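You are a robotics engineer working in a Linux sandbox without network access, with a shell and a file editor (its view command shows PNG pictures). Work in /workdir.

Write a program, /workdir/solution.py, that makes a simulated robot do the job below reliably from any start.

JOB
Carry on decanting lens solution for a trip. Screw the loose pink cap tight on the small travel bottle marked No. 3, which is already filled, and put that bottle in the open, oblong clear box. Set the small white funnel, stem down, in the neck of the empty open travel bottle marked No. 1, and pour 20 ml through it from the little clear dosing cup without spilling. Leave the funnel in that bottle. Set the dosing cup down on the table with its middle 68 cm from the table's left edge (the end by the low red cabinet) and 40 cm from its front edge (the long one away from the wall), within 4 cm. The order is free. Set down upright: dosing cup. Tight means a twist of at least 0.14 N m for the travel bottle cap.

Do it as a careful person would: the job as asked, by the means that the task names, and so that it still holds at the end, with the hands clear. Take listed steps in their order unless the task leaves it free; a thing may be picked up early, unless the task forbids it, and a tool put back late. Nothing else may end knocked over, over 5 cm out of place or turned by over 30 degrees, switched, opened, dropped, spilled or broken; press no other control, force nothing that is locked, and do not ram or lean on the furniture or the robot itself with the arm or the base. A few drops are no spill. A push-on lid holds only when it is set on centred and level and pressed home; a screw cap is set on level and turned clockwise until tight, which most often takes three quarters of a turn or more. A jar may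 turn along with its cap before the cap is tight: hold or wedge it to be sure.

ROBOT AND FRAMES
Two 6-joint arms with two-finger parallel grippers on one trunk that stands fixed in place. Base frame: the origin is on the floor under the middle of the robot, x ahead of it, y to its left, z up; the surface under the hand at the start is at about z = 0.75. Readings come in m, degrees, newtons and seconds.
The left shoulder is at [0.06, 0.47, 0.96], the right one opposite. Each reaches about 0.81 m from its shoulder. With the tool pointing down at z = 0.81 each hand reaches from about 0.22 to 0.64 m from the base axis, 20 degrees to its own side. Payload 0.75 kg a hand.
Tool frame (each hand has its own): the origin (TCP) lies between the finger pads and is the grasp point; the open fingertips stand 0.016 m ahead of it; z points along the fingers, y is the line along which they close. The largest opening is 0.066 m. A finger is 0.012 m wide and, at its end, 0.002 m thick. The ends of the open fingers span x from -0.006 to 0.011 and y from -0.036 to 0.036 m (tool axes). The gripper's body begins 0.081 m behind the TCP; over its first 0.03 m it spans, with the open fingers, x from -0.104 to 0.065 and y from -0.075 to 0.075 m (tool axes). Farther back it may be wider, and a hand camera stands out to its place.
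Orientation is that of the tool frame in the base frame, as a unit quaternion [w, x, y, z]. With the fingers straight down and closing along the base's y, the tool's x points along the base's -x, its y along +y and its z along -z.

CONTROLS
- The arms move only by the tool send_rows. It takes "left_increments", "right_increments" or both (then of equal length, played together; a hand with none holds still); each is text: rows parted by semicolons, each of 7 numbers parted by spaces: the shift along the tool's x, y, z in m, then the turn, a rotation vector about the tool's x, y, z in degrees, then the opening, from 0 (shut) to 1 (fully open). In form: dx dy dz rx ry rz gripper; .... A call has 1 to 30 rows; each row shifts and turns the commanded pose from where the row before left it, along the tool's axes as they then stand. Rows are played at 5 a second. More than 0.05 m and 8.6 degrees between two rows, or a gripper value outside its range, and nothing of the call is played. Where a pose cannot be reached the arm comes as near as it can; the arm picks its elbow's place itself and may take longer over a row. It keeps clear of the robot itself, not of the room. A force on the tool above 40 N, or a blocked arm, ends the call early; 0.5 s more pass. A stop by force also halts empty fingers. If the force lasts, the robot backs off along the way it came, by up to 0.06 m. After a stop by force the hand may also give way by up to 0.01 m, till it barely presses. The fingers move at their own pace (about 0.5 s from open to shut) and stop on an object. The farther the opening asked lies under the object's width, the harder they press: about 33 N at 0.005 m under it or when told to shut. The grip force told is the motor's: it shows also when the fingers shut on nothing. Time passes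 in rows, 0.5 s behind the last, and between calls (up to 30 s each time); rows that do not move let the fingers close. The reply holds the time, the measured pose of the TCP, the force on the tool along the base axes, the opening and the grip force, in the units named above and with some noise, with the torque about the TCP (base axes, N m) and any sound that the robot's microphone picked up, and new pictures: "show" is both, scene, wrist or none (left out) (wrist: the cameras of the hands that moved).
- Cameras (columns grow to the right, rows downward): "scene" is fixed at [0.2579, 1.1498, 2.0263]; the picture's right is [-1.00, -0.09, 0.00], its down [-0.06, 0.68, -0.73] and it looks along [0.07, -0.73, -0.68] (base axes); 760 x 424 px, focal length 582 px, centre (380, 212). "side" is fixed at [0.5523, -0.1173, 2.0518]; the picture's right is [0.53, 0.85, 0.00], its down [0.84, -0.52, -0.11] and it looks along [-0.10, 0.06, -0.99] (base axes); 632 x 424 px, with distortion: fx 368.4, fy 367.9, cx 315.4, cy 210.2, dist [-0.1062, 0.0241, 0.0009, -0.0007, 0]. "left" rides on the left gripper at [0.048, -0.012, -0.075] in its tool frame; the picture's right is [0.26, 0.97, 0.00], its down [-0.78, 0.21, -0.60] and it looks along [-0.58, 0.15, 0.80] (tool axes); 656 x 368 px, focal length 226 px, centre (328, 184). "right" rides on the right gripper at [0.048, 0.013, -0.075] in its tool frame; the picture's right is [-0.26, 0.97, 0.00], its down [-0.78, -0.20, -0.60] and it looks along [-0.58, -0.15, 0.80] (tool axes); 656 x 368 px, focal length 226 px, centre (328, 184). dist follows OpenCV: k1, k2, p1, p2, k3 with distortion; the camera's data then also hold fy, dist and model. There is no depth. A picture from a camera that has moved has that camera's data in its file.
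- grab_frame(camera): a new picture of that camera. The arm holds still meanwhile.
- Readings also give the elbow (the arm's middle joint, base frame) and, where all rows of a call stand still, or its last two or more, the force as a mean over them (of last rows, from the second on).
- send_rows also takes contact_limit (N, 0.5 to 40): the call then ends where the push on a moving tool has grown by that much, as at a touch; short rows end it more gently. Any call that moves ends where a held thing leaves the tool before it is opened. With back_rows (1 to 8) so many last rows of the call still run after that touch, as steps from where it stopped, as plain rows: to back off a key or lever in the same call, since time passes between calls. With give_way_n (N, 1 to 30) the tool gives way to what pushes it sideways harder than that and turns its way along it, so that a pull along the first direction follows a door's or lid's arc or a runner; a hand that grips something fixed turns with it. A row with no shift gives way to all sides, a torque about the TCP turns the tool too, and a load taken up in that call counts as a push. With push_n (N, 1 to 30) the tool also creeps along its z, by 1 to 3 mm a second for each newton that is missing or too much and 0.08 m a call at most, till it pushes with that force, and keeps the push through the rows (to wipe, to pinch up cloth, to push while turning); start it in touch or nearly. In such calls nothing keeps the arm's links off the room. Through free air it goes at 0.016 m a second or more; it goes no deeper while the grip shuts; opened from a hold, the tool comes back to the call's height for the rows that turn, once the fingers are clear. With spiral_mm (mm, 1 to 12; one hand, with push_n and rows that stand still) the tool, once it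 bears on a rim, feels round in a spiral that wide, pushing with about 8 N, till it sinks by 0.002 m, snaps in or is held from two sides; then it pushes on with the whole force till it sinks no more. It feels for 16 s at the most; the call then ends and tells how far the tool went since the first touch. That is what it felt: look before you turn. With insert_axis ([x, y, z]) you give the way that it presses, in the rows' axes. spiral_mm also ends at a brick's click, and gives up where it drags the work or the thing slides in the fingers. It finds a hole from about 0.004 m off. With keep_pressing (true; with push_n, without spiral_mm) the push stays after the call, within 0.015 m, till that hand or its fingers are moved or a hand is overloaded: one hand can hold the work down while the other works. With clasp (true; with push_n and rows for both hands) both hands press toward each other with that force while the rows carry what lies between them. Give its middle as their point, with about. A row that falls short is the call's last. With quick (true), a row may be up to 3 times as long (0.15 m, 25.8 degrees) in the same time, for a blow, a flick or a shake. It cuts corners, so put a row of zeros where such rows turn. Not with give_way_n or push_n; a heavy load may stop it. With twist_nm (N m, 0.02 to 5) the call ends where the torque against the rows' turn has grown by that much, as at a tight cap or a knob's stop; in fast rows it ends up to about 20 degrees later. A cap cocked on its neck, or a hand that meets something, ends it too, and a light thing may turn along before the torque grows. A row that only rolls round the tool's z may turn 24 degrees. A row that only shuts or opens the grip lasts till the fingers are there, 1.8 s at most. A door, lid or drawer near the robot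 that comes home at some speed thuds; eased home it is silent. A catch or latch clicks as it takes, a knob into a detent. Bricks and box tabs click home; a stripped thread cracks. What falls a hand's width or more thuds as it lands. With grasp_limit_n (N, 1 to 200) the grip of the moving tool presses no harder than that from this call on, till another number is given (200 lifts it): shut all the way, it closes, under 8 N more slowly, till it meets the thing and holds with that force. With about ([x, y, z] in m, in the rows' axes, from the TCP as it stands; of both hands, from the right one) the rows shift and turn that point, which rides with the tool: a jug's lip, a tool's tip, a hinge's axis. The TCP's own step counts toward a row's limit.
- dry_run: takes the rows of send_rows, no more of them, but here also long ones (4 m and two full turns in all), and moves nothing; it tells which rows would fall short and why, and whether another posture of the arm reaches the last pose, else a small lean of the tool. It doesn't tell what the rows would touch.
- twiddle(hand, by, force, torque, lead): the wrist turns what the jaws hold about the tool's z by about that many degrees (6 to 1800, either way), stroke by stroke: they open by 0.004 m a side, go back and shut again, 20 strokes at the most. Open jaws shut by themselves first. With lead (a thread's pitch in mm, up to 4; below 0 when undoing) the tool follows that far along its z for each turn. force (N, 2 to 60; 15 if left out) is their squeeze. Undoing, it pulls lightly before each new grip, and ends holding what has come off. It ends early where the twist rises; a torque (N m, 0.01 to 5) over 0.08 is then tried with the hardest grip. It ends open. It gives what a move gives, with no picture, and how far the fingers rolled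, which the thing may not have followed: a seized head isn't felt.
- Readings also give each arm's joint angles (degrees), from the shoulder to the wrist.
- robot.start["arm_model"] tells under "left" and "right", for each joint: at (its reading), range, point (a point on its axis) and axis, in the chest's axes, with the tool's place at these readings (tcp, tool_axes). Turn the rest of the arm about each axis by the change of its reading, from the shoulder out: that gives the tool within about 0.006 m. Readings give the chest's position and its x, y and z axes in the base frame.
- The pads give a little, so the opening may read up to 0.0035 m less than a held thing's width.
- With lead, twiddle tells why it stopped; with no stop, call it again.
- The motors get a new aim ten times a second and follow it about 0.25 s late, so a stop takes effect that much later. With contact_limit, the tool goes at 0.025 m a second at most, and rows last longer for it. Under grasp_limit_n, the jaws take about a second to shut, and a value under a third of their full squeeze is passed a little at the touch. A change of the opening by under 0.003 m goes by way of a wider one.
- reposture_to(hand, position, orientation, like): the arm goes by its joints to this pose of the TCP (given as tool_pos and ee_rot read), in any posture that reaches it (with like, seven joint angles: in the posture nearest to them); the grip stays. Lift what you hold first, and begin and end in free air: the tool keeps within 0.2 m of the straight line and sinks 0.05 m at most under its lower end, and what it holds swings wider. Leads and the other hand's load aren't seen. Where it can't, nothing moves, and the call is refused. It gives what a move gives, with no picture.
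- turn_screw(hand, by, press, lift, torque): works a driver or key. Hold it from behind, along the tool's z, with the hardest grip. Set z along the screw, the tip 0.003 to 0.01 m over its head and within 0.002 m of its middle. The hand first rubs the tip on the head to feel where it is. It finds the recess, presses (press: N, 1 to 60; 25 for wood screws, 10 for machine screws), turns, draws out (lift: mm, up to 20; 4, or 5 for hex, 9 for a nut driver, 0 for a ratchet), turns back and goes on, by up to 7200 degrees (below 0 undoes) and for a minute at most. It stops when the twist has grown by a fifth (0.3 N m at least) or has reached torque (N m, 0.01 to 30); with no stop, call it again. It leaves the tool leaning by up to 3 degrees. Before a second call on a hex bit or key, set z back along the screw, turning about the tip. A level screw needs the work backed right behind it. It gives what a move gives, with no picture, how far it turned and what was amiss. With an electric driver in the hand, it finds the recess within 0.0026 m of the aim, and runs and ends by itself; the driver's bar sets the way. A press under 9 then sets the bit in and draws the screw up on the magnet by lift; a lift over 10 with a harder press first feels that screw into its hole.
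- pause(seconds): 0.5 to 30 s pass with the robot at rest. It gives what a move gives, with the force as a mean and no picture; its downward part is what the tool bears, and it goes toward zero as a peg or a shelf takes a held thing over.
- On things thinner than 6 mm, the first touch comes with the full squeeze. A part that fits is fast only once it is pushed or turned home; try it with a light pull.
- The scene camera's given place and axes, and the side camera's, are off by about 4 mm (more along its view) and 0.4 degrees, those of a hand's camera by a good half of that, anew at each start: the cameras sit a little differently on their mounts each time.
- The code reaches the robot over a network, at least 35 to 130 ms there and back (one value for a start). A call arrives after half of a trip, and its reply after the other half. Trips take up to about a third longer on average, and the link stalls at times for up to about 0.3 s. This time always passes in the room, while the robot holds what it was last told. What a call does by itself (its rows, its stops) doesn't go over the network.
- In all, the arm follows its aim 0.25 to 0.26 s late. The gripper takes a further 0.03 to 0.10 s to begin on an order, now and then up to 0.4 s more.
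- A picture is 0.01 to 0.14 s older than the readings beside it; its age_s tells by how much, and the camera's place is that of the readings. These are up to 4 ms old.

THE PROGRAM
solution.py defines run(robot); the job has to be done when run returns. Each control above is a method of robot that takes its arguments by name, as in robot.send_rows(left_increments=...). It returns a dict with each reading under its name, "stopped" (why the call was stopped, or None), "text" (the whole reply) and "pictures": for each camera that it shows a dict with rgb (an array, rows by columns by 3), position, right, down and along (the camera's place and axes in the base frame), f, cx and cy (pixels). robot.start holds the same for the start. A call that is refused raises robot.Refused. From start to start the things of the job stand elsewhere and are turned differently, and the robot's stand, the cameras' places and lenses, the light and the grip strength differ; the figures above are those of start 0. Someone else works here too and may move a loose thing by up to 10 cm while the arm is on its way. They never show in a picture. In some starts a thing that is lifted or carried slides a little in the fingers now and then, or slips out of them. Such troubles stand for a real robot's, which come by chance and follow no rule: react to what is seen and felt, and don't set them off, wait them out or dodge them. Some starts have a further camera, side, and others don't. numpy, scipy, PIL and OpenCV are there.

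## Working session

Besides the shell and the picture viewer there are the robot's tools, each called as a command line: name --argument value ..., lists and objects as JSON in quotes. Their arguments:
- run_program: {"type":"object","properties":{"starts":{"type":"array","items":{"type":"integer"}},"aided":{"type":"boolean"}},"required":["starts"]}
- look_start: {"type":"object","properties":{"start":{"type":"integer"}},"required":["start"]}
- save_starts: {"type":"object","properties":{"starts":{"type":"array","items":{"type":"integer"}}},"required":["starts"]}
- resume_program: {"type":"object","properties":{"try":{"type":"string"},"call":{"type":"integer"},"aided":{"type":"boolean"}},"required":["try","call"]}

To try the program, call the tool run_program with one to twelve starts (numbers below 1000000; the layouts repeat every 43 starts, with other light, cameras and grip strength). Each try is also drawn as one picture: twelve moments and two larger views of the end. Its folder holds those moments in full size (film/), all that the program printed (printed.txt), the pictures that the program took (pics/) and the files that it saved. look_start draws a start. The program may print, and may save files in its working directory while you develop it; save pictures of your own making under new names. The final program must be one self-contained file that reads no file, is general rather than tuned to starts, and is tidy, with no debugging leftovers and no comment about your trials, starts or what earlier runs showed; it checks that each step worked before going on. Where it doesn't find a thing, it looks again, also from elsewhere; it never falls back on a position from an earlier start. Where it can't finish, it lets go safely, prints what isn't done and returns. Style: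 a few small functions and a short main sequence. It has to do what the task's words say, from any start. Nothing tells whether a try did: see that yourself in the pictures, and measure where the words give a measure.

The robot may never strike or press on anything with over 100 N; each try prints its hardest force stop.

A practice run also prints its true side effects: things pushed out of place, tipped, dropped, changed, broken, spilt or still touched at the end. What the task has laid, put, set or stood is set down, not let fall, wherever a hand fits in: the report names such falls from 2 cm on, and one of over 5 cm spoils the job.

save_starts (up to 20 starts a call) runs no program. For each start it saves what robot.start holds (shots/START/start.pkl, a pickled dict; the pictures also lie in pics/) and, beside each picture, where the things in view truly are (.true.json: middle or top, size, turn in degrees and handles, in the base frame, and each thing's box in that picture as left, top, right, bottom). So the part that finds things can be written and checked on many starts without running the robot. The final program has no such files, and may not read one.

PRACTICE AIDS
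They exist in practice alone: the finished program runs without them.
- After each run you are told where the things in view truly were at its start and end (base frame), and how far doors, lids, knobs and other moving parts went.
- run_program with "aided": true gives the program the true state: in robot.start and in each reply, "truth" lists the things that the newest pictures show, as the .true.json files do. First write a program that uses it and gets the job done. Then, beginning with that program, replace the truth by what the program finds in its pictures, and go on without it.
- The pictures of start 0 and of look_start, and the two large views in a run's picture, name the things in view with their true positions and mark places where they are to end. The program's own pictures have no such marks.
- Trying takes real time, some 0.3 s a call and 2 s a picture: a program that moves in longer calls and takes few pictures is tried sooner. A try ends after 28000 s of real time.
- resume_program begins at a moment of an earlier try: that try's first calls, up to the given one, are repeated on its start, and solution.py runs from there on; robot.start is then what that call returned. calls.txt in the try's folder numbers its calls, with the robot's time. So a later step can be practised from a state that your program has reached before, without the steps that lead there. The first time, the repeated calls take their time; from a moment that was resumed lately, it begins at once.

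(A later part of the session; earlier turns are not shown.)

```bash
cd /workdir; wc -l src/*.py; cat src/a_head.py src/b_arm.py
```

```text
   43 src/a_head.py
  307 src/b_arm.py
  269 src/c_vision.py
  157 src/d_world.py
  218 src/e_search.py
  191 src/f_handling.py
  217 src/g_job.py
 1402 total
"""Cap and pack the filled travel bottle, fill the empty one through the funnel, park the cup.

The wood has almost no blue in it, so clear, white and pink things stand out in the blue
channel, and their outlines are fitted there. Every sighting also calibrates the joint
readings, so that the hands go where the cameras see things. Lengths are in m, angles in degrees.
"""
from collections import namedtuple
from contextlib import suppress
from copy import copy
from itertools import product

import cv2
import numpy as np
from scipy.ndimage import map_coordinates
from scipy.optimize import least_squares, minimize
from scipy.spatial.transform import Rotation

TABLE = 0.75
SAFE = 0.125  # the height over the table from which on nothing is in the way
STAND = (0.175, 0.084)  # the front of the robot's stand, and its height over the table
UP = np.array([0.0, 0.0, 1.0])
ORIGIN = np.zeros(3)

# Outlines of the round things as (radius, height), from the foot up.
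CAP = np.array([(12.8, 0), (12.8, 21.4), (12.3, 22)]) / 1000
CUP = np.array([(15.5, 0), (20.4, 41)]) / 1000
CUP_TAPER = 2 * (CUP[1, 0] - CUP[0, 0]) / CUP[1, 1]
FUNNEL = np.array([(4.9, 0), (6, 24.8), (24.5, 51), (25.3, 56)]) / 1000
BOTTLE = np.array([(15.7, 0), (16.7, 2), (16.7, 52.4), (15.7, 55.2), (9.3, 61), (9.3, 79)]) / 1000
CAPPED = np.vstack([BOTTLE[:4], [0.0128, 0.058], CAP[1:] + [0, 0.063]])
FUNNELLED = np.vstack([BOTTLE, FUNNEL[2:] + [0, 0.052]])
ML_PER_M = 875  # of liquid in a bottle
BOX_RIM, BOX_FLOOR = np.array([(81, 45, 61), (70, 35, 0)]) / 1000  # half length, half width, height


class Trouble(Exception):
    """A step did not work out."""


class NoRoom(Trouble):
    """No way was found to reach a thing or a place."""


# ---------------------------------------------------------------- geometry

def about_y(degrees):
    c, s = np.cos(np.radians(degrees)), np.sin(np.radians(degrees))
    return np.array([[c, 0, s], [0, 1, 0], [-s, 0, c]])


def about_z(degrees):
    c, s = np.cos(np.radians(degrees)), np.sin(np.radians(degrees))
    return np.array([[c, -s, 0], [s, c, 0], [0, 0, 1]])


def unit(v):
    return v / np.linalg.norm(v, axis=-1, keepdims=True)


def apart(a, b):
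    """The level distance between two places."""
    return float(np.hypot(a[0] - b[0], a[1] - b[1]))


def angle(a, b):
    return float(np.degrees(np.arccos(np.clip(unit(a) @ unit(b), -1, 1))))


def on_table(xy, height=0.0):
    return np.array([xy[0], xy[1], TABLE + height])


def tilted(tilt, toward):
    """The direction that is tilted from the vertical toward another."""
    return about_z(np.degrees(np.arctan2(toward[1], toward[0]))) @ about_y(tilt) @ UP


class Pose(namedtuple("Pose", "origin axes")):
    def place(self, local):
        return self.origin + np.asarray(local) @ self.axes.T

    def local(self, place):
        return (np.asarray(place) - self.origin) @ self.axes

    def then(self, other):
        return Pose(self.place(other.origin), self.axes @ other.axes)

    def to(self, other):
        """The other pose as seen from this one."""
        return Pose(self.local(other.origin), self.axes.T @ other.axes)


def standing(foot, axis):
    """The pose of a round thing."""
    across = unit(np.cross(axis, [0.3, 0.9, 0.1]))
    return Pose(foot, np.transpose([across, np.cross(axis, across), axis]))


def given_camera(picture):
    return Pose(np.array(picture["position"]), np.transpose([picture[k] for k in ("right", "down", "along")]))


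# ---------------------------------------------------------------- arms

UPPER_ARM, FOREARM, HAND = np.array([0.06, 0.0, 0.3]), 0.3, 0.1997
JOINT_LOW = np.array([-170, -100, 32, -170, -100, -172])
JOINT_HIGH = np.array([170, 67, 172, 170, 120, 172])
ELBOW_BENT = 50  # with a straighter elbow, friction alone reads as a force that stops the arm
JOINT_DOUBT = np.array([1.2, 1.5, 1.5, 3.5, 2.5, 3.0])  # how far the readings may be off
LEAD_RISING = np.array([0.07, -0.25, 0.05, 0, 0.1, 0])  # how far a joint's aim has to lead it
LEAD_FALLING = np.array([-0.07, -1.6, -0.7, 0, -0.3, 0])

Load = namedtuple("Load", "thing foot up")  # a held thing, with its foot and axis in tool axes


def leaning(tilt, roll=0.0):
    """The vertical in the axes of a tool that leans outward from straight down and is rolled."""
    return (about_y(180 - tilt) @ about_z(roll))[2]


class Arm:
    """One arm. Its joints are heading, shoulder, elbow, forearm roll, wrist and tool roll."""

    def __init__(self, robot, side, readings):
        self.robot, self.side, self.readings = robot, side, readings
        self.shoulder = np.array([0.06, 0.47 if side == "left" else -0.47, 0.96])
        self.perch = self.shoulder + [0.27, 0, 0.26]  # where the wrist is out of the way
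        self.offsets = np.zeros(6)  # true joint angles less their readings
        self.camera = self.read_pose().to(given_camera(readings["pictures"][side]))  # in tool axes
        self.aim, self.synced = self.joints(), False
        self.up, self.roll, self.opening, self.load, self.gap = -UP, None, 1.0, None, None

    def read(self, name):
        return self.readings[f"{self.side}_{name}"]

    def chain(self, q):
        fore = about_z(q[0]) @ about_y(q[1] + q[2])
        axes = fore @ about_z(q[3]) @ about_y(q[4]) @ about_z(q[5])
        elbow = self.shoulder + about_z(q[0]) @ about_y(q[1]) @ UPPER_ARM
        return Pose(elbow + FOREARM * fore[:, 2] + HAND * axes[:, 2], axes)

    def read_pose(self):
        axes = Rotation.from_quat(np.roll(self.read("ee_rot"), -1)).as_matrix()
        return Pose(np.array(self.read("tool_pos")), axes)

    def joints(self):
        """The joint readings, sharpened with the finer reading of the tool's place."""
        q = np.delete(self.read("joint angles"), 2) * ([-1, 1, 1, -1, 1, -1] if self.side == "left" else 1)
        at = self.chain(q).origin
        slopes = np.array([self.chain(q + step).origin - at for step in np.eye(6)]).T
        return q + np.linalg.lstsq(slopes, self.read("tool_pos") - at, rcond=None)[0]

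    def pose(self):
        """Where the tool truly is."""
        return self.chain(self.joints() + self.offsets)

    def posture(self, place, up, point=ORIGIN, roll=None):
        """Joint readings that bring a point of the tool to a place with its direction `up` vertical.

        With `roll` the last joint is set and the forearm levels the tool. Without it the forearm
        stays unrolled, which lets the wrist pass through straight. None if it is out of reach.
        """
        tilt = angle(up, -UP)
        if roll is None and tilt < 12:
            roll = self.aim[5]
        q = np.zeros(6)
        q[0] = np.degrees(np.arctan2(*(place - self.shoulder)[1::-1]))
        q[5] = np.degrees(np.arctan2(up[1], -up[0])) if roll is None else roll
        axes = about_z(q[0]) @ about_y(180 - tilt) @ about_z(q[5])
        wrist = place - axes @ (point + HAND * UP) - self.shoulder
        if np.linalg.norm(wrist) > 0.615:
            return None
        span = min(np.linalg.norm(wrist), 0.595)
        bend = np.degrees(np.arccos(span / 0.606))
        q[1:3] = angle(wrist, UP) - bend - 11, 2 * bend + 11
        q[4] = 180 - tilt - q[1] - q[2]
        free = [0, 1, 2, 4, 5] if roll is None else [0, 1, 2, 3, 4]

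        def miss(q):
            tool = self.chain(q + self.offsets)
            return np.r_[tool.place(point) - place, 0.2 * (tool.axes @ up - UP)]

        for _ in range(12):
            error = miss(q)
            if np.linalg.norm(error) < 1e-5:
                return q if np.all((JOINT_LOW < q) & (q < JOINT_HIGH)) else None
            slopes = np.array([miss(q + 0.01 * np.eye(6)[j]) - error for j in free]).T / 0.01
            q[free] -= np.clip(np.linalg.lstsq(slopes, error, rcond=None)[0], -15, 15)
        return None

    def call(self, control, **arguments):
        reply = getattr(self.robot, control)(**arguments)
        self.readings.update(reply)
        if reply["stopped"] or "short" in reply["text"] or {"push_n", "twist_nm"} & set(arguments):
            self.forget_aim()
        return reply

    def forget_aim(self):
        self.aim, self.synced = self.joints(), False
        self.roll = None if self.roll is None else self.aim[5]

    def rows(self, steps, **options):
        """Play steps given as shift and turn in tool axes."""
        text = "; ".join(" ".join(f"{v:.6f}" for v in (*step, self.opening)) for step in steps)
        return self.call("send_rows", **{f"{self.side}_increments": text}, **options)

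    def sync(self):
        """Make the robot's own aim known again by naming it outright."""
        goal = self.aim * [1, 1, 1, abs(self.aim[3]) > 1.5, 1, 1]
        tool = self.chain(goal)
        like = np.insert(goal * ([-1, 1, 1, -1, 1, -1] if self.side == "left" else 1), 2, 0)
        self.call("reposture_to", hand=self.side, position=tool.origin.tolist(), like=like.tolist(),
                  orientation=np.roll(Rotation.from_matrix(tool.axes).as_quat(), 1).tolist())
        self.aim, self.synced = goal, True

    def step(self, start, end):
        """The row that leads from one posture to another."""
        step = self.chain(start).to(self.chain(end))
        return np.r_[step.origin, Rotation.from_matrix(step.axes).as_rotvec(degrees=True)]

    def follow(self, aims, speed):
        """Lead the aim through joint positions, starting and ending softly."""
        aims = np.vstack([self.aim, *(np.linspace(p, q, 2 + int(np.abs(p - q).max() / 8))[1:]
                                      for p, q in zip([self.aim, *aims], aims))])
        lengths = [max(*np.linalg.norm(self.step(p, q).reshape(2, 3), axis=1) * [1, 0.0065], 0.006 * np.abs(p - q).max())
                   for p, q in zip(aims, aims[1:])]
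        marks = np.r_[0, np.cumsum(np.add(lengths, 1e-6))]
        ends = np.linspace(0, marks[-1], 2 + int(marks[-1] / (3.8 * speed)))
        for start, end in zip(ends, ends[1:]):
            t = np.linspace(0, 1, 2 + int(1.5 * (end - start) / (0.2 * speed)))[1:]
            steps = []
            for mark in start + (end - start) * t * t * (3 - 2 * t):
                q = np.array([np.interp(mark, marks, column) for column in aims.T])
                if abs(q[4]) < 2 and mark < marks[-1]:
                    q[4] = np.copysign(2, q[4])  # the robot's own solver sticks at a straight wrist
                steps.append(self.step(self.aim, q))
                self.aim = q
            reply = self.rows(steps + [np.zeros(6)])
            if reply["stopped"] or "short" in reply["text"]:
                raise Trouble(f"the {self.side} arm was held up: {reply['stopped'] or 'out of reach'}")

    def glide(self, postures, speed=0.15):
        """Go through postures, aiming as far ahead of each joint as its friction needs."""
        if not self.synced:
            self.sync()
        now = self.joints()
        lag, aims = self.aim - now, []
        for goal in postures:
            lag = np.where(goal > now + 0.05, np.maximum(lag, LEAD_RISING), lag)
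            lag = np.where(goal < now - 0.05, np.minimum(lag, LEAD_FALLING), lag)
            aims.append(goal + lag * [1, 1, 1, 0, 1, 0])
            now = goal
        self.follow(aims, speed)

    def reach(self, place, up, point=ORIGIN, roll=None):
        posture = self.posture(place, up, point, roll)
        if posture is None:
            raise Trouble(f"the {self.side} arm cannot reach {np.round(place, 2)}")
        return posture

    def go(self, place, up, point=ORIGIN, roll=None, speed=0.15, within=np.inf):
        """Bring a point of the tool to a place along a straight line, and correct what is left."""
        goal, start = self.reach(place, up, point, roll), self.pose().place(point)
        count = int(np.linalg.norm(place - start) / 0.03) + 1
        alike = angle(up, self.up) < 5 and (roll is None) == (self.roll is None)
        way = [self.posture(start + t * (place - start), unit(self.up + t * (up - self.up)), point,
                            None if roll is None else self.aim[5] + t * (roll - self.aim[5]))
               for t in np.arange(1, count) / count if alike]
        self.up, self.roll = up, roll
        self.glide([q for q in way if q is not None] + [goal], speed)
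        for _ in range(4):
            if np.linalg.norm((self.pose().place(point) - place) * [1, 1, 0.6]) > within:
                self.glide([goal], speed)

    def move(self, place, point=ORIGIN, **manner):
        """Go to a place without turning the hand."""
        self.go(place, self.up, point, self.roll, **manner)

    def carry(self, foot, **manner):
        """Bring the load's foot to a place, with the load upright."""
        self.go(foot, self.load.up, self.load.foot, self.roll, **manner)

    def load_foot(self):
        return self.pose().place(self.load.foot)

    def hang(self, up):
        """How far the fingers or their load hang below the TCP."""
        return max(0.02, -self.load.foot @ up if self.load else 0)

    def rise(self):
        shortfall = TABLE + SAFE + self.hang(self.up) - self.pose().origin[2]
        if shortfall > 0.008:
            self.move(self.pose().origin + shortfall * UP, speed=0.1)

    def travel(self, place, up, point=ORIGIN, roll=None):
        """Go to a place by way of the safe height."""
        self.rise()
        shortfall = TABLE + SAFE + self.hang(up) + point @ up - place[2]
        self.go(place + max(shortfall, 0) * UP, up, point, roll, speed=0.12 if self.load else 0.2)
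        if shortfall > 0:
            self.move(place, point, speed=0.1)

    def turns_to(self, foot):
        """The turns of heading, shoulder and wrist that bring the load's foot to a place nearby."""
        q, joints = self.joints() + self.offsets, np.eye(6)[[0, 1, 4]]
        slopes = np.array([self.chain(q + 0.1 * joint).place(self.load.foot) - self.load_foot() for joint in joints]) / 0.1
        return np.linalg.solve(slopes.T, foot - self.load_foot()) @ joints

    def nudge(self, turns):
        self.follow([self.aim + turns], 0.03)

    def home_in(self, foot):
        """Sink the load's foot right through a place and a little beyond it.

        The elbow moves in jerks, so it rests. Heading and wrist take aim, and the shoulder does the rest.
        """
        self.carry(foot + 0.02 * UP, speed=0.04, within=0.004)
        for _ in range(40):
            turns = self.turns_to(foot)
            off = np.abs(turns) > [0.025, 1.0, 1, 1, 0.07, 1]
            if not off.any():
                break
            steps = 0.6 * turns + np.sign(turns) * [0.015, 0, 0, 0, 0.04, 0]
            steps[1] = np.clip(turns[1] - 0.8, 0, 0.3)
            self.nudge(steps * off)
        turns = (self.joints() - self.aim) * [1, 0, 0, 1, 1, 1]  # or these joints would creep on toward their aims
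        self.nudge(turns + self.turns_to(foot - 0.007 * UP) * [0, 1, 0, 0, 0, 0])

    def park(self):
        if not self.synced or apart(self.pose().place(-HAND * UP), self.perch) > 0.02:
            self.rise()
            self.sync()
            self.travel(self.perch, self.load.up if self.load else -UP, -HAND * UP, self.roll if self.load else 0)

    def view(self):
        picture = self.rows([np.zeros(6)], show="wrist")["pictures"][self.side]
        return View(picture, self.pose().then(self.camera))

    def grip(self, width, force=None):
        """Open the fingers to a width, or shut them with a force."""
        self.opening = min(width / 0.066, 1.0)
        self.rows([np.zeros(6)] * (8 if force else 3), **({"grasp_limit_n": force} if force else {}))
        self.gap = self.read("finger_gap")

    def balls(self, gap):
        """The hand as balls in tool axes: x, y, z and radius."""
        finger = np.linspace([0.003, gap / 2 + 0.001, 0.009, 0.008], [0, gap / 2 + 0.012, -0.065, 0.024], 6)
        rail = [[x, y, -0.1, 0.024] for x in (-0.015, 0.015) for y in np.linspace(-0.055, 0.055, 5)]
        return np.vstack([finger, finger * [1, -1, 1, 1], rail, [*self.camera.origin, 0.015],
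                          [-0.08, 0, -0.11, 0.035], [0, 0, -0.15, 0.04], [0, 0, -0.2, 0.04]])
```

```bash
cd /workdir; cat src/d_world.py src/e_search.py
```

```text
# ---------------------------------------------------------------- what is where

SURE_FIT, FAIR_FIT = 0.5, 0.33  # scores that tell a thing from others, and that tell it is still there
GRID = np.stack(np.meshgrid(np.arange(0.19, 0.78, 0.003), np.arange(-0.56, 0.45, 0.003), TABLE, indexing="ij"), -1)[:, :, 0]

Sighting = namedtuple("Sighting", "arm joints mark seen")


class Mark:
    """A spot on the table where a thing has stood still."""

    def __init__(self, xy):
        self.guess = self.xy = np.array(xy[:2])


class Thing:
    """A round thing, gripped at the height `waist` with a force. Its foot is None unless it is known to rest there."""

    def __init__(self, name, shape, waist, force, fallen=0):
        self.name, self.shape, self.waist, self.force = name, shape, waist, force
        self.height, self.width = shape[-1, 1], 2 * shape[:, 0].max()
        self.opening = min(self.width + 0.024, 0.066)
        self.fallen, self.tilt, self.axis = fallen, 0, UP  # its tilt when it has toppled, and at present
        self.foot = self.mark = None

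    def rest(self, xy, axis=UP):
        """Where its foot is when it rests on the table with some axis."""
        return on_table(xy, max(self.shape @ [apart(axis, ORIGIN), -axis[2]]))

    def stand(self, xy, tilt=0, toward=UP):
        self.tilt, self.axis = tilt, tilted(tilt, toward)
        self.foot = self.rest(xy, self.axis)
        self.mark = Mark(self.at(self.height / 2))

    def at(self, height):
        return self.foot + height * self.axis

    def posts(self):
        """The room that it takes, as upright cylinders: x, y, radius and height."""
        heights = np.linspace(0, self.height, 3 if self.tilt else 1)
        return [(*self.at(height)[:2], self.width / 2, self.width if self.tilt else self.height) for height in heights]


class World:
    """The arms, the things, and all sightings, from which the errors of the joint readings are reckoned."""

    def __init__(self, robot):
        self.robot = robot
        readings = dict(robot.start)
        self.left, self.right = self.arms = [Arm(robot, side, readings) for side in ("left", "right")]
        self.cap, self.full, self.empty, self.funnel, self.cup = self.things = [
            Thing("the pink cap", CAP, 0.021, 200), Thing("bottle No. 3", BOTTLE, 0.046, 15),
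            Thing("bottle No. 1", BOTTLE, 0.046, 15), Thing("the funnel", FUNNEL, 0.053, 22, fallen=69),
            Thing("the dosing cup", CUP, 0.025, 11)]
        self.capped = Thing("the capped bottle", CAPPED, 0.078, 200, fallen=90)
        self.funnelled = Thing("the bottle with the funnel", FUNNELLED, 0.046, 15)
        self.box = self.bare = self.corner = None
        self.sightings, self.least_bend = [], ELBOW_BENT

    def join(self, part, bottle, whole):
        """From now on, a bottle and the part on it are one thing."""
        self.things = [whole] + [thing for thing in self.things if thing not in (part, bottle)]
        whole.foot, whole.mark = bottle.foot, bottle.mark

    def missing(self):
        held = [arm.load.thing for arm in self.arms if arm.load]
        return [thing for thing in self.things if thing.foot is None and thing not in held]

    def need(self, *things):
        names = [thing.name for thing in self.missing() if thing in things] + ["the box"] * (self.box is None)
        if names:
            raise Trouble(f"cannot find {' and '.join(names)}")

    def use(self, arm):
        """Give an arm the room over the table."""
        (self.right if arm is self.left else self.left).park()
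        return arm

    def nearest_arms(self, place):
        return sorted(self.arms, key=lambda arm: apart(arm.shoulder, place))

    def posts(self, *but):
        """The room that is taken by all but some things."""
        posts = [post for thing in self.things if thing.foot is not None and thing not in but for post in thing.posts()]
        if self.box is not None and "box" not in but:
            posts += [(*self.box[:2] + t * about_z(self.box[2])[:2, 0], 0.052, BOX_RIM[2]) for t in (-0.04, 0, 0.04)]
        return np.reshape(posts, (-1, 4))

    def gap(self, places, *but):
        """The level distance from places to whatever stands nearest."""
        posts = self.posts(*but)
        return (np.linalg.norm(places[..., None, :2] - posts[:, :2], axis=-1) - posts[:, 2]).min(-1, initial=1)

    def room(self, arm, posture, opening, *but):
        """How far the hand keeps from the things and the robot's stand in a posture."""
        if posture is None or posture[2] < self.least_bend:
            return -1
        balls, posts = arm.balls(opening), self.posts(*but)
        true, read = (arm.chain(q).place(balls[:, :3]) - TABLE * UP for q in (posture + arm.offsets, posture))
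        read -= 0.01  # the robot keeps this much farther from its stand, going by its readings
        beside = np.c_[np.linalg.norm(true[:, None, :2] - posts[:, :2], axis=2) - posts[:, 2],
                       np.minimum(true, read)[:, 0] - STAND[0]]
        above = np.c_[true[:, 2:] - posts[:, 3], np.minimum(true, read)[:, 2] - STAND[1]]
        return (np.hypot(beside.clip(0), above.clip(0)) - balls[:, 3:]).min()

    def calibrate(self):
        marks = list({sighting.mark: None for sighting in self.sightings})

        def errors(x):
            offsets, spots = dict(zip(self.arms, x[:12].reshape(2, 6))), dict(zip(marks, x[12:].reshape(-1, 2)))
            found = [x[:12] / np.tile(JOINT_DOUBT, 2), *((spots[mark] - mark.guess) / 0.03 for mark in marks)]
            for arm, joints, mark, (middle, height) in self.sightings:
                camera = arm.chain(joints + offsets[arm]).then(arm.camera)
                miss, far = camera.local(on_table(spots[mark], height)) - middle, np.linalg.norm(middle)
                deep = unit(middle) * (miss @ unit(middle))
                miss = (miss - deep) / (0.0007 + 0.003 * far) + deep / (0.001 + 0.05 * far ** 2)
                found.append(miss / (1 + miss @ miss / 9) ** 0.35)
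            return np.concatenate(found)

        x = np.concatenate([self.left.offsets, self.right.offsets, *(mark.xy for mark in marks)])
        x = least_squares(errors, x, x_scale="jac", max_nfev=8).x
        self.left.offsets, self.right.offsets = x[:12].reshape(2, 6)
        for mark, xy in zip(marks, x[12:].reshape(-1, 2)):
            mark.xy = xy

    def sight(self, arm, view, thing, fit):
        """Take in a fit of a resting thing; its top in this latest sighting says where it is."""
        thing.axis = tilted(thing.tilt, fit.axis)
        along = np.array([thing.shape[:, 1].mean(), thing.height])
        middle, top = view.camera.local(fit.foot + np.outer(along, fit.axis))
        middle_z, top_z = thing.rest(fit.foot, thing.axis)[2] + along * thing.axis[2]
        self.sightings.append(Sighting(arm, arm.joints(), thing.mark, (middle, middle_z - TABLE)))
        self.calibrate()
        camera = arm.pose().then(arm.camera)
        ray = camera.axes @ top
        by_size, by_height = (0.0007 + 0.035 * ray @ ray) / fit.score, 0.0015 / unit(ray)[2]  # doubts about its distance
        ray *= 1 + ((top_z - camera.origin[2]) / ray[2] - 1) / (1 + (by_height / by_size) ** 2)
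        thing.foot = camera.origin + ray - thing.height * thing.axis

    def suits(self, view, thing, fit):
        """Whether a fit is fair, stands on a free part of the table and has the thing's colour."""
        foot = view.at_height(view.project(fit.foot), TABLE)
        pink = (top_colour if thing is self.cap else foot_colour)(view, view.pink, thing.shape, fit) > 0.5
        return (fit.score > FAIR_FIT and abs(fit.foot[2] - TABLE) < 0.035 and pink == (thing is self.cap)
                and self.gap(foot, thing, "box") > 0.005)

    def sees(self, arm, thing, view, span=0.006):
        """Whether a hand's view has a thing about where it was. If so, its place is renewed."""
        fits = (locate(view, thing.shape, thing.foot, thing.axis, width, 2 + thing.tilt / 10) for width in {0.006, span} if view)
        fit = max((fit for fit in fits if self.suits(view, thing, fit)), key=lambda fit: fit.score, default=None)
        if fit:
            self.sight(arm, view, thing, fit)
        return bool(fit)

    def confirm(self, arm, thing, view):
        if not self.sees(arm, thing, view):
            raise Trouble(f"{thing.name} is not where it should be")
# ---------------------------------------------------------------- searching

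def seen_load(view, tool, load):
    """The load as the hand's camera sees it: it may have slid, or swung about the finger pads."""
    thing, foot, up = load
    view = view.pinkness() if thing.shape is CAP else view
    fit = snap(view, thing.shape, tool.place(foot), tool.axes @ up, 4)
    slipped = max((locate(view, thing.shape, tool.place(about_y(swing) @ foot), tool.axes @ about_y(swing) @ up, 0.008, 6)
                   for swing in (0, -12, 12, -24, 24)), key=lambda fit: fit.score)
    trust = np.clip((fit.score - FAIR_FIT) / 0.3, 0, 1)
    if slipped.score > max(fit.score + 0.15, FAIR_FIT):
        fit, trust = slipped, 1
    return Load(thing, foot + trust * (tool.local(fit.foot) - foot), unit(up + trust * (fit.axis @ tool.axes - up)))


def feel_load(arm):
    """Make sure that the hand still has its load. The fingers' gap also tells how far the tapered cup has slid."""
    thing, foot, up = arm.load
    gap, before = arm.read("finger_gap"), arm.gap
    if gap < 0.5 * thing.width - 0.004:
        arm.load = None
        raise Trouble(f"{thing.name} is not in the hand")
    if thing.shape is CUP:
        arm.load, arm.gap = Load(thing, foot + up * (before - gap) / CUP_TAPER, up), gap


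def check_load(arm):
    """See how the load sits in the hand. Returns the view past it."""
    view, tool = arm.view(), arm.pose()
    feel_load(arm)
    if angle(arm.up, -UP) < 48:  # a flatter hand has no wood behind its load
        arm.load = seen_load(view, tool, arm.load)
    view.hide(arm.load.thing.shape, tool.place(arm.load.foot), tool.axes @ arm.load.up)
    return view


def look_at(world, arm, place, tilt=35, roll=0, far=0.0):
    """A hand's view of a place, past its upright load if it has one. None if the arm cannot get there."""
    bearings = [(leaning(lean, roll), None if lean else roll) for lean in range(tilt, 56 if tilt else 1, 10)]
    for up, roll in [(arm.load.up, arm.roll)] if arm.load else bearings:
        distance = max(far, (TABLE + SAFE + arm.hang(up) - place[2]) / -up[2])
        point = np.array([0, 0.35 * distance + 0.025 if arm.load else 0, distance])
        if world.room(arm, arm.posture(place, up, point, roll), 0.066) > 0:
            world.use(arm).travel(place, up, point, roll)
            return check_load(arm) if arm.load else arm.view()
    return None


def fixed_views(world):
    for arm in world.arms:
        arm.park()
    return [View(world.robot.grab_frame(camera=camera)["pictures"][camera])
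            for camera in ("scene", "side") if camera in world.robot.start["pictures"]]


def survey(world, turn):
    """Views of the whole work place from the fixed cameras and, in each turn differently, from the hands."""
    views = fixed_views(world)
    for arm, side in zip(world.arms, (1, -1)):
        own = [look_at(world, arm, on_table((x - 0.03 * turn, side * (y - 0.05 * turn))), 25 - 5 * turn, far=0.3)
               for x, y in ((0.45, 0.3), (0.33, 0.1), (0.55, 0.07))]
        if all(own) and not world.sightings:
            seat_camera(arm, [view.picture for view in own])
        views += filter(None, own)
    return views


def likeness(views, shape):
    """A map of how well a standing shape suits all views, each of which may be off by a little."""
    votes, weights = np.zeros((2, *GRID.shape[:2]))
    for view in views:
        inside = sample(view.free, view.project(GRID + shape[:, 1].mean() * UP)) > 0.5
        scores, seen = np.zeros((2, *inside.shape))
        scores[inside], seen[inside] = score_spots(view, shape, GRID[inside])
        votes += cv2.dilate(scores, cv2.getStructuringElement(cv2.MORPH_ELLIPSE, (13, 13))) * seen ** 2
        weights += seen ** 3
    return cv2.GaussianBlur(votes / (weights + 0.7), (0, 0), 2)


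def greyness(views, height):
    """A map of how grey the table looks at a height: -1 for bare wood."""
    pixels = [view.project(GRID + height * UP) for view in views]
    return (sum(sample(view.grey, p) for view, p in zip(views, pixels))
            / (sum(sample(view.free, p) for view, p in zip(views, pixels)) + 0.3))


def peak(scores, radius):
    """The best place on a map, which is then struck off it."""
    place = GRID.reshape(-1, 3)[scores.argmax()]
    scores[np.linalg.norm(GRID - place, axis=2) < radius] = -np.inf
    return place


def sees_box(world, arm, place):
    """Whether a hand finds the box near a place. If so, its place is renewed."""
    view = look_at(world, arm, on_table(place), 25, far=0.3)
    box, score = fit_box(view, place) if view else (None, 0)
    if score > 0.55:
        world.box = box
    return score > 0.55


def grey_patches(views, height, size):
    """A map of how much greyer it is within a patch than around it."""
    grey = greyness(views, height)
    return cv2.GaussianBlur(grey, (0, 0), size / 0.012) - 0.5 * cv2.GaussianBlur(grey, (0, 0), size / 0.0048)


def find_box(world, views):
    scores = grey_patches(views, 0.03, 0.144)
    for _ in range(4):
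        place = peak(scores, 0.1)
        if any(sees_box(world, arm, place) for arm in world.nearest_arms(place)):
            return


def recognise(world, arm, place, wanted, tilt=0):
    """Look at a place from close by, and take note if one of the wanted things rests there with some tilt."""
    view = look_at(world, arm, place + 0.025 * UP)
    twins = {world.full, world.empty} if {world.full, world.empty} <= set(wanted) else ()
    axes = [about_z(heading) @ about_y(tilt) @ UP for heading in range(0, 360 if tilt else 1, 20)]
    for span in (0.015, 0.035) if view else ():
        fits = [(locate(view, thing.shape, thing.rest(place - 0.6 * thing.height * axis, axis), axis, span, 3 + tilt / 6), thing)
                for thing in wanted for axis in axes]
        for fit, thing in sorted(fits, key=lambda pair: -pair[0].score):
            mistaken = (thing in twins and is_filled(view, fit) != (thing is world.full)
                        or thing is world.cup and top_colour(view, view.shade, CUP, fit) > 125  # a jar with a white lid
                        or tilt and abs(angle(fit.axis, UP) - tilt) > 8)
            if fit.score > SURE_FIT and world.suits(view, thing, fit) and not mistaken:
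                thing.stand(fit.foot, tilt, fit.axis)
                world.sight(arm, view, thing, fit)
                return True
    return False


def find_standing(world, views):
    maps = {thing: likeness(views, thing.shape) for thing in world.missing()}
    for _ in range(len(maps) + 3):
        wanted = world.missing()
        if wanted:
            scores = np.where(world.gap(GRID) > 0.015, np.max([maps[thing] for thing in wanted], axis=0), -1)
            place = peak(scores, 0.025)
            for scores_of_one in maps.values():
                scores_of_one[np.isinf(scores)] = -1
            any(recognise(world, arm, place, wanted) for arm in world.nearest_arms(place))


def find_fallen(world, views, thing):
    scores = np.where(world.gap(GRID) > 0.01, grey_patches(views, 0.02, 0.05), -9)
    if thing.mark:
        scores -= np.linalg.norm(GRID[..., :2] - thing.mark.xy, axis=2)
    for _ in range(3):
        place = peak(scores, 0.04)
        if any(recognise(world, arm, place, [thing], thing.fallen) for arm in world.nearest_arms(place)):
            return


def find_missing(world):
    """Search, with other views in each turn, till the box and all things are recognised."""
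    for turn in range(3):
        if not world.missing() and world.box is not None:
            return
        views = survey(world, turn)
        world.bare = greyness(views, 0) < -0.3
        if world.box is None:
            find_box(world, views)
        find_standing(world, views)
        for thing in world.missing():
            if thing.fallen:
                find_fallen(world, views, thing)


def regroup(world):
    """After a mishap: get the hands clear, see what is still in its place and search for the rest."""
    for arm in world.arms:
        arm.rise()
        if arm.load:
            with suppress(Trouble):
                feel_load(arm)
        if not arm.load:
            arm.grip(0.066)
    for thing in world.things:
        if thing.foot is not None and not any(world.sees(arm, thing, look_at(world, arm, thing.at(0.025)))
                                              for arm in world.nearest_arms(thing.foot)):
            thing.foot = None
    if world.box is not None and not any(sees_box(world, arm, world.box) for arm in world.nearest_arms(world.box)):
        world.box = None
    find_missing(world)


def measure_edge(world, arm, middle, outward):
    """Where the table ends in a direction, seen by a hand or else by a fixed camera."""
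    lines = (on_table(middle) + np.multiply.outer(np.arange(-0.12, 0.12, 0.01), np.cross(outward, UP))[:, None]
             + np.multiply.outer(np.arange(-0.2, 0.2, 0.004), outward))
    for tilt, far in ((15, 0.3), (25, 0.38), (None, None)):
        for view in filter(None, [look_at(world, arm, on_table(middle), tilt, far=far)] if tilt else fixed_views(world)):
            end = wood_end(view, lines)
            if end is not None:
                return end
    raise Trouble("cannot find the table's edges")


def take_stock(world):
    """Find everything, show each arm the things from several sides, and measure the table."""
    find_missing(world)
    world.need(*world.things)
    for arm in world.arms:
        near = sorted(world.things, key=lambda thing: apart(thing.foot, arm.shoulder))
        for middle, tilt, roll in [(near[0], 0, -90), (near[0], 0, 90), *((thing, 25, 0) for thing in near[1:4])]:
            view = look_at(world, arm, middle.at(0.025), tilt, roll)
            for thing in world.things:
                if view and apart(thing.foot, middle.foot) < 0.22 and sample(view.free, view.project([thing.foot]))[0]:
                    world.sees(arm, thing, view, span=0.025)
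    for thing in world.things:
        thing.foot = thing.rest(thing.mark.xy - thing.shape[:, 1].mean() * thing.axis[:2], thing.axis)
    front = measure_edge(world, world.right, (0.18, -0.8), np.array([-1, 0, 0]))
    left = measure_edge(world, world.left, (0.5, 0.45), np.array([0, 1, 0]))
    world.corner = np.array([front[0], left[1]])
```

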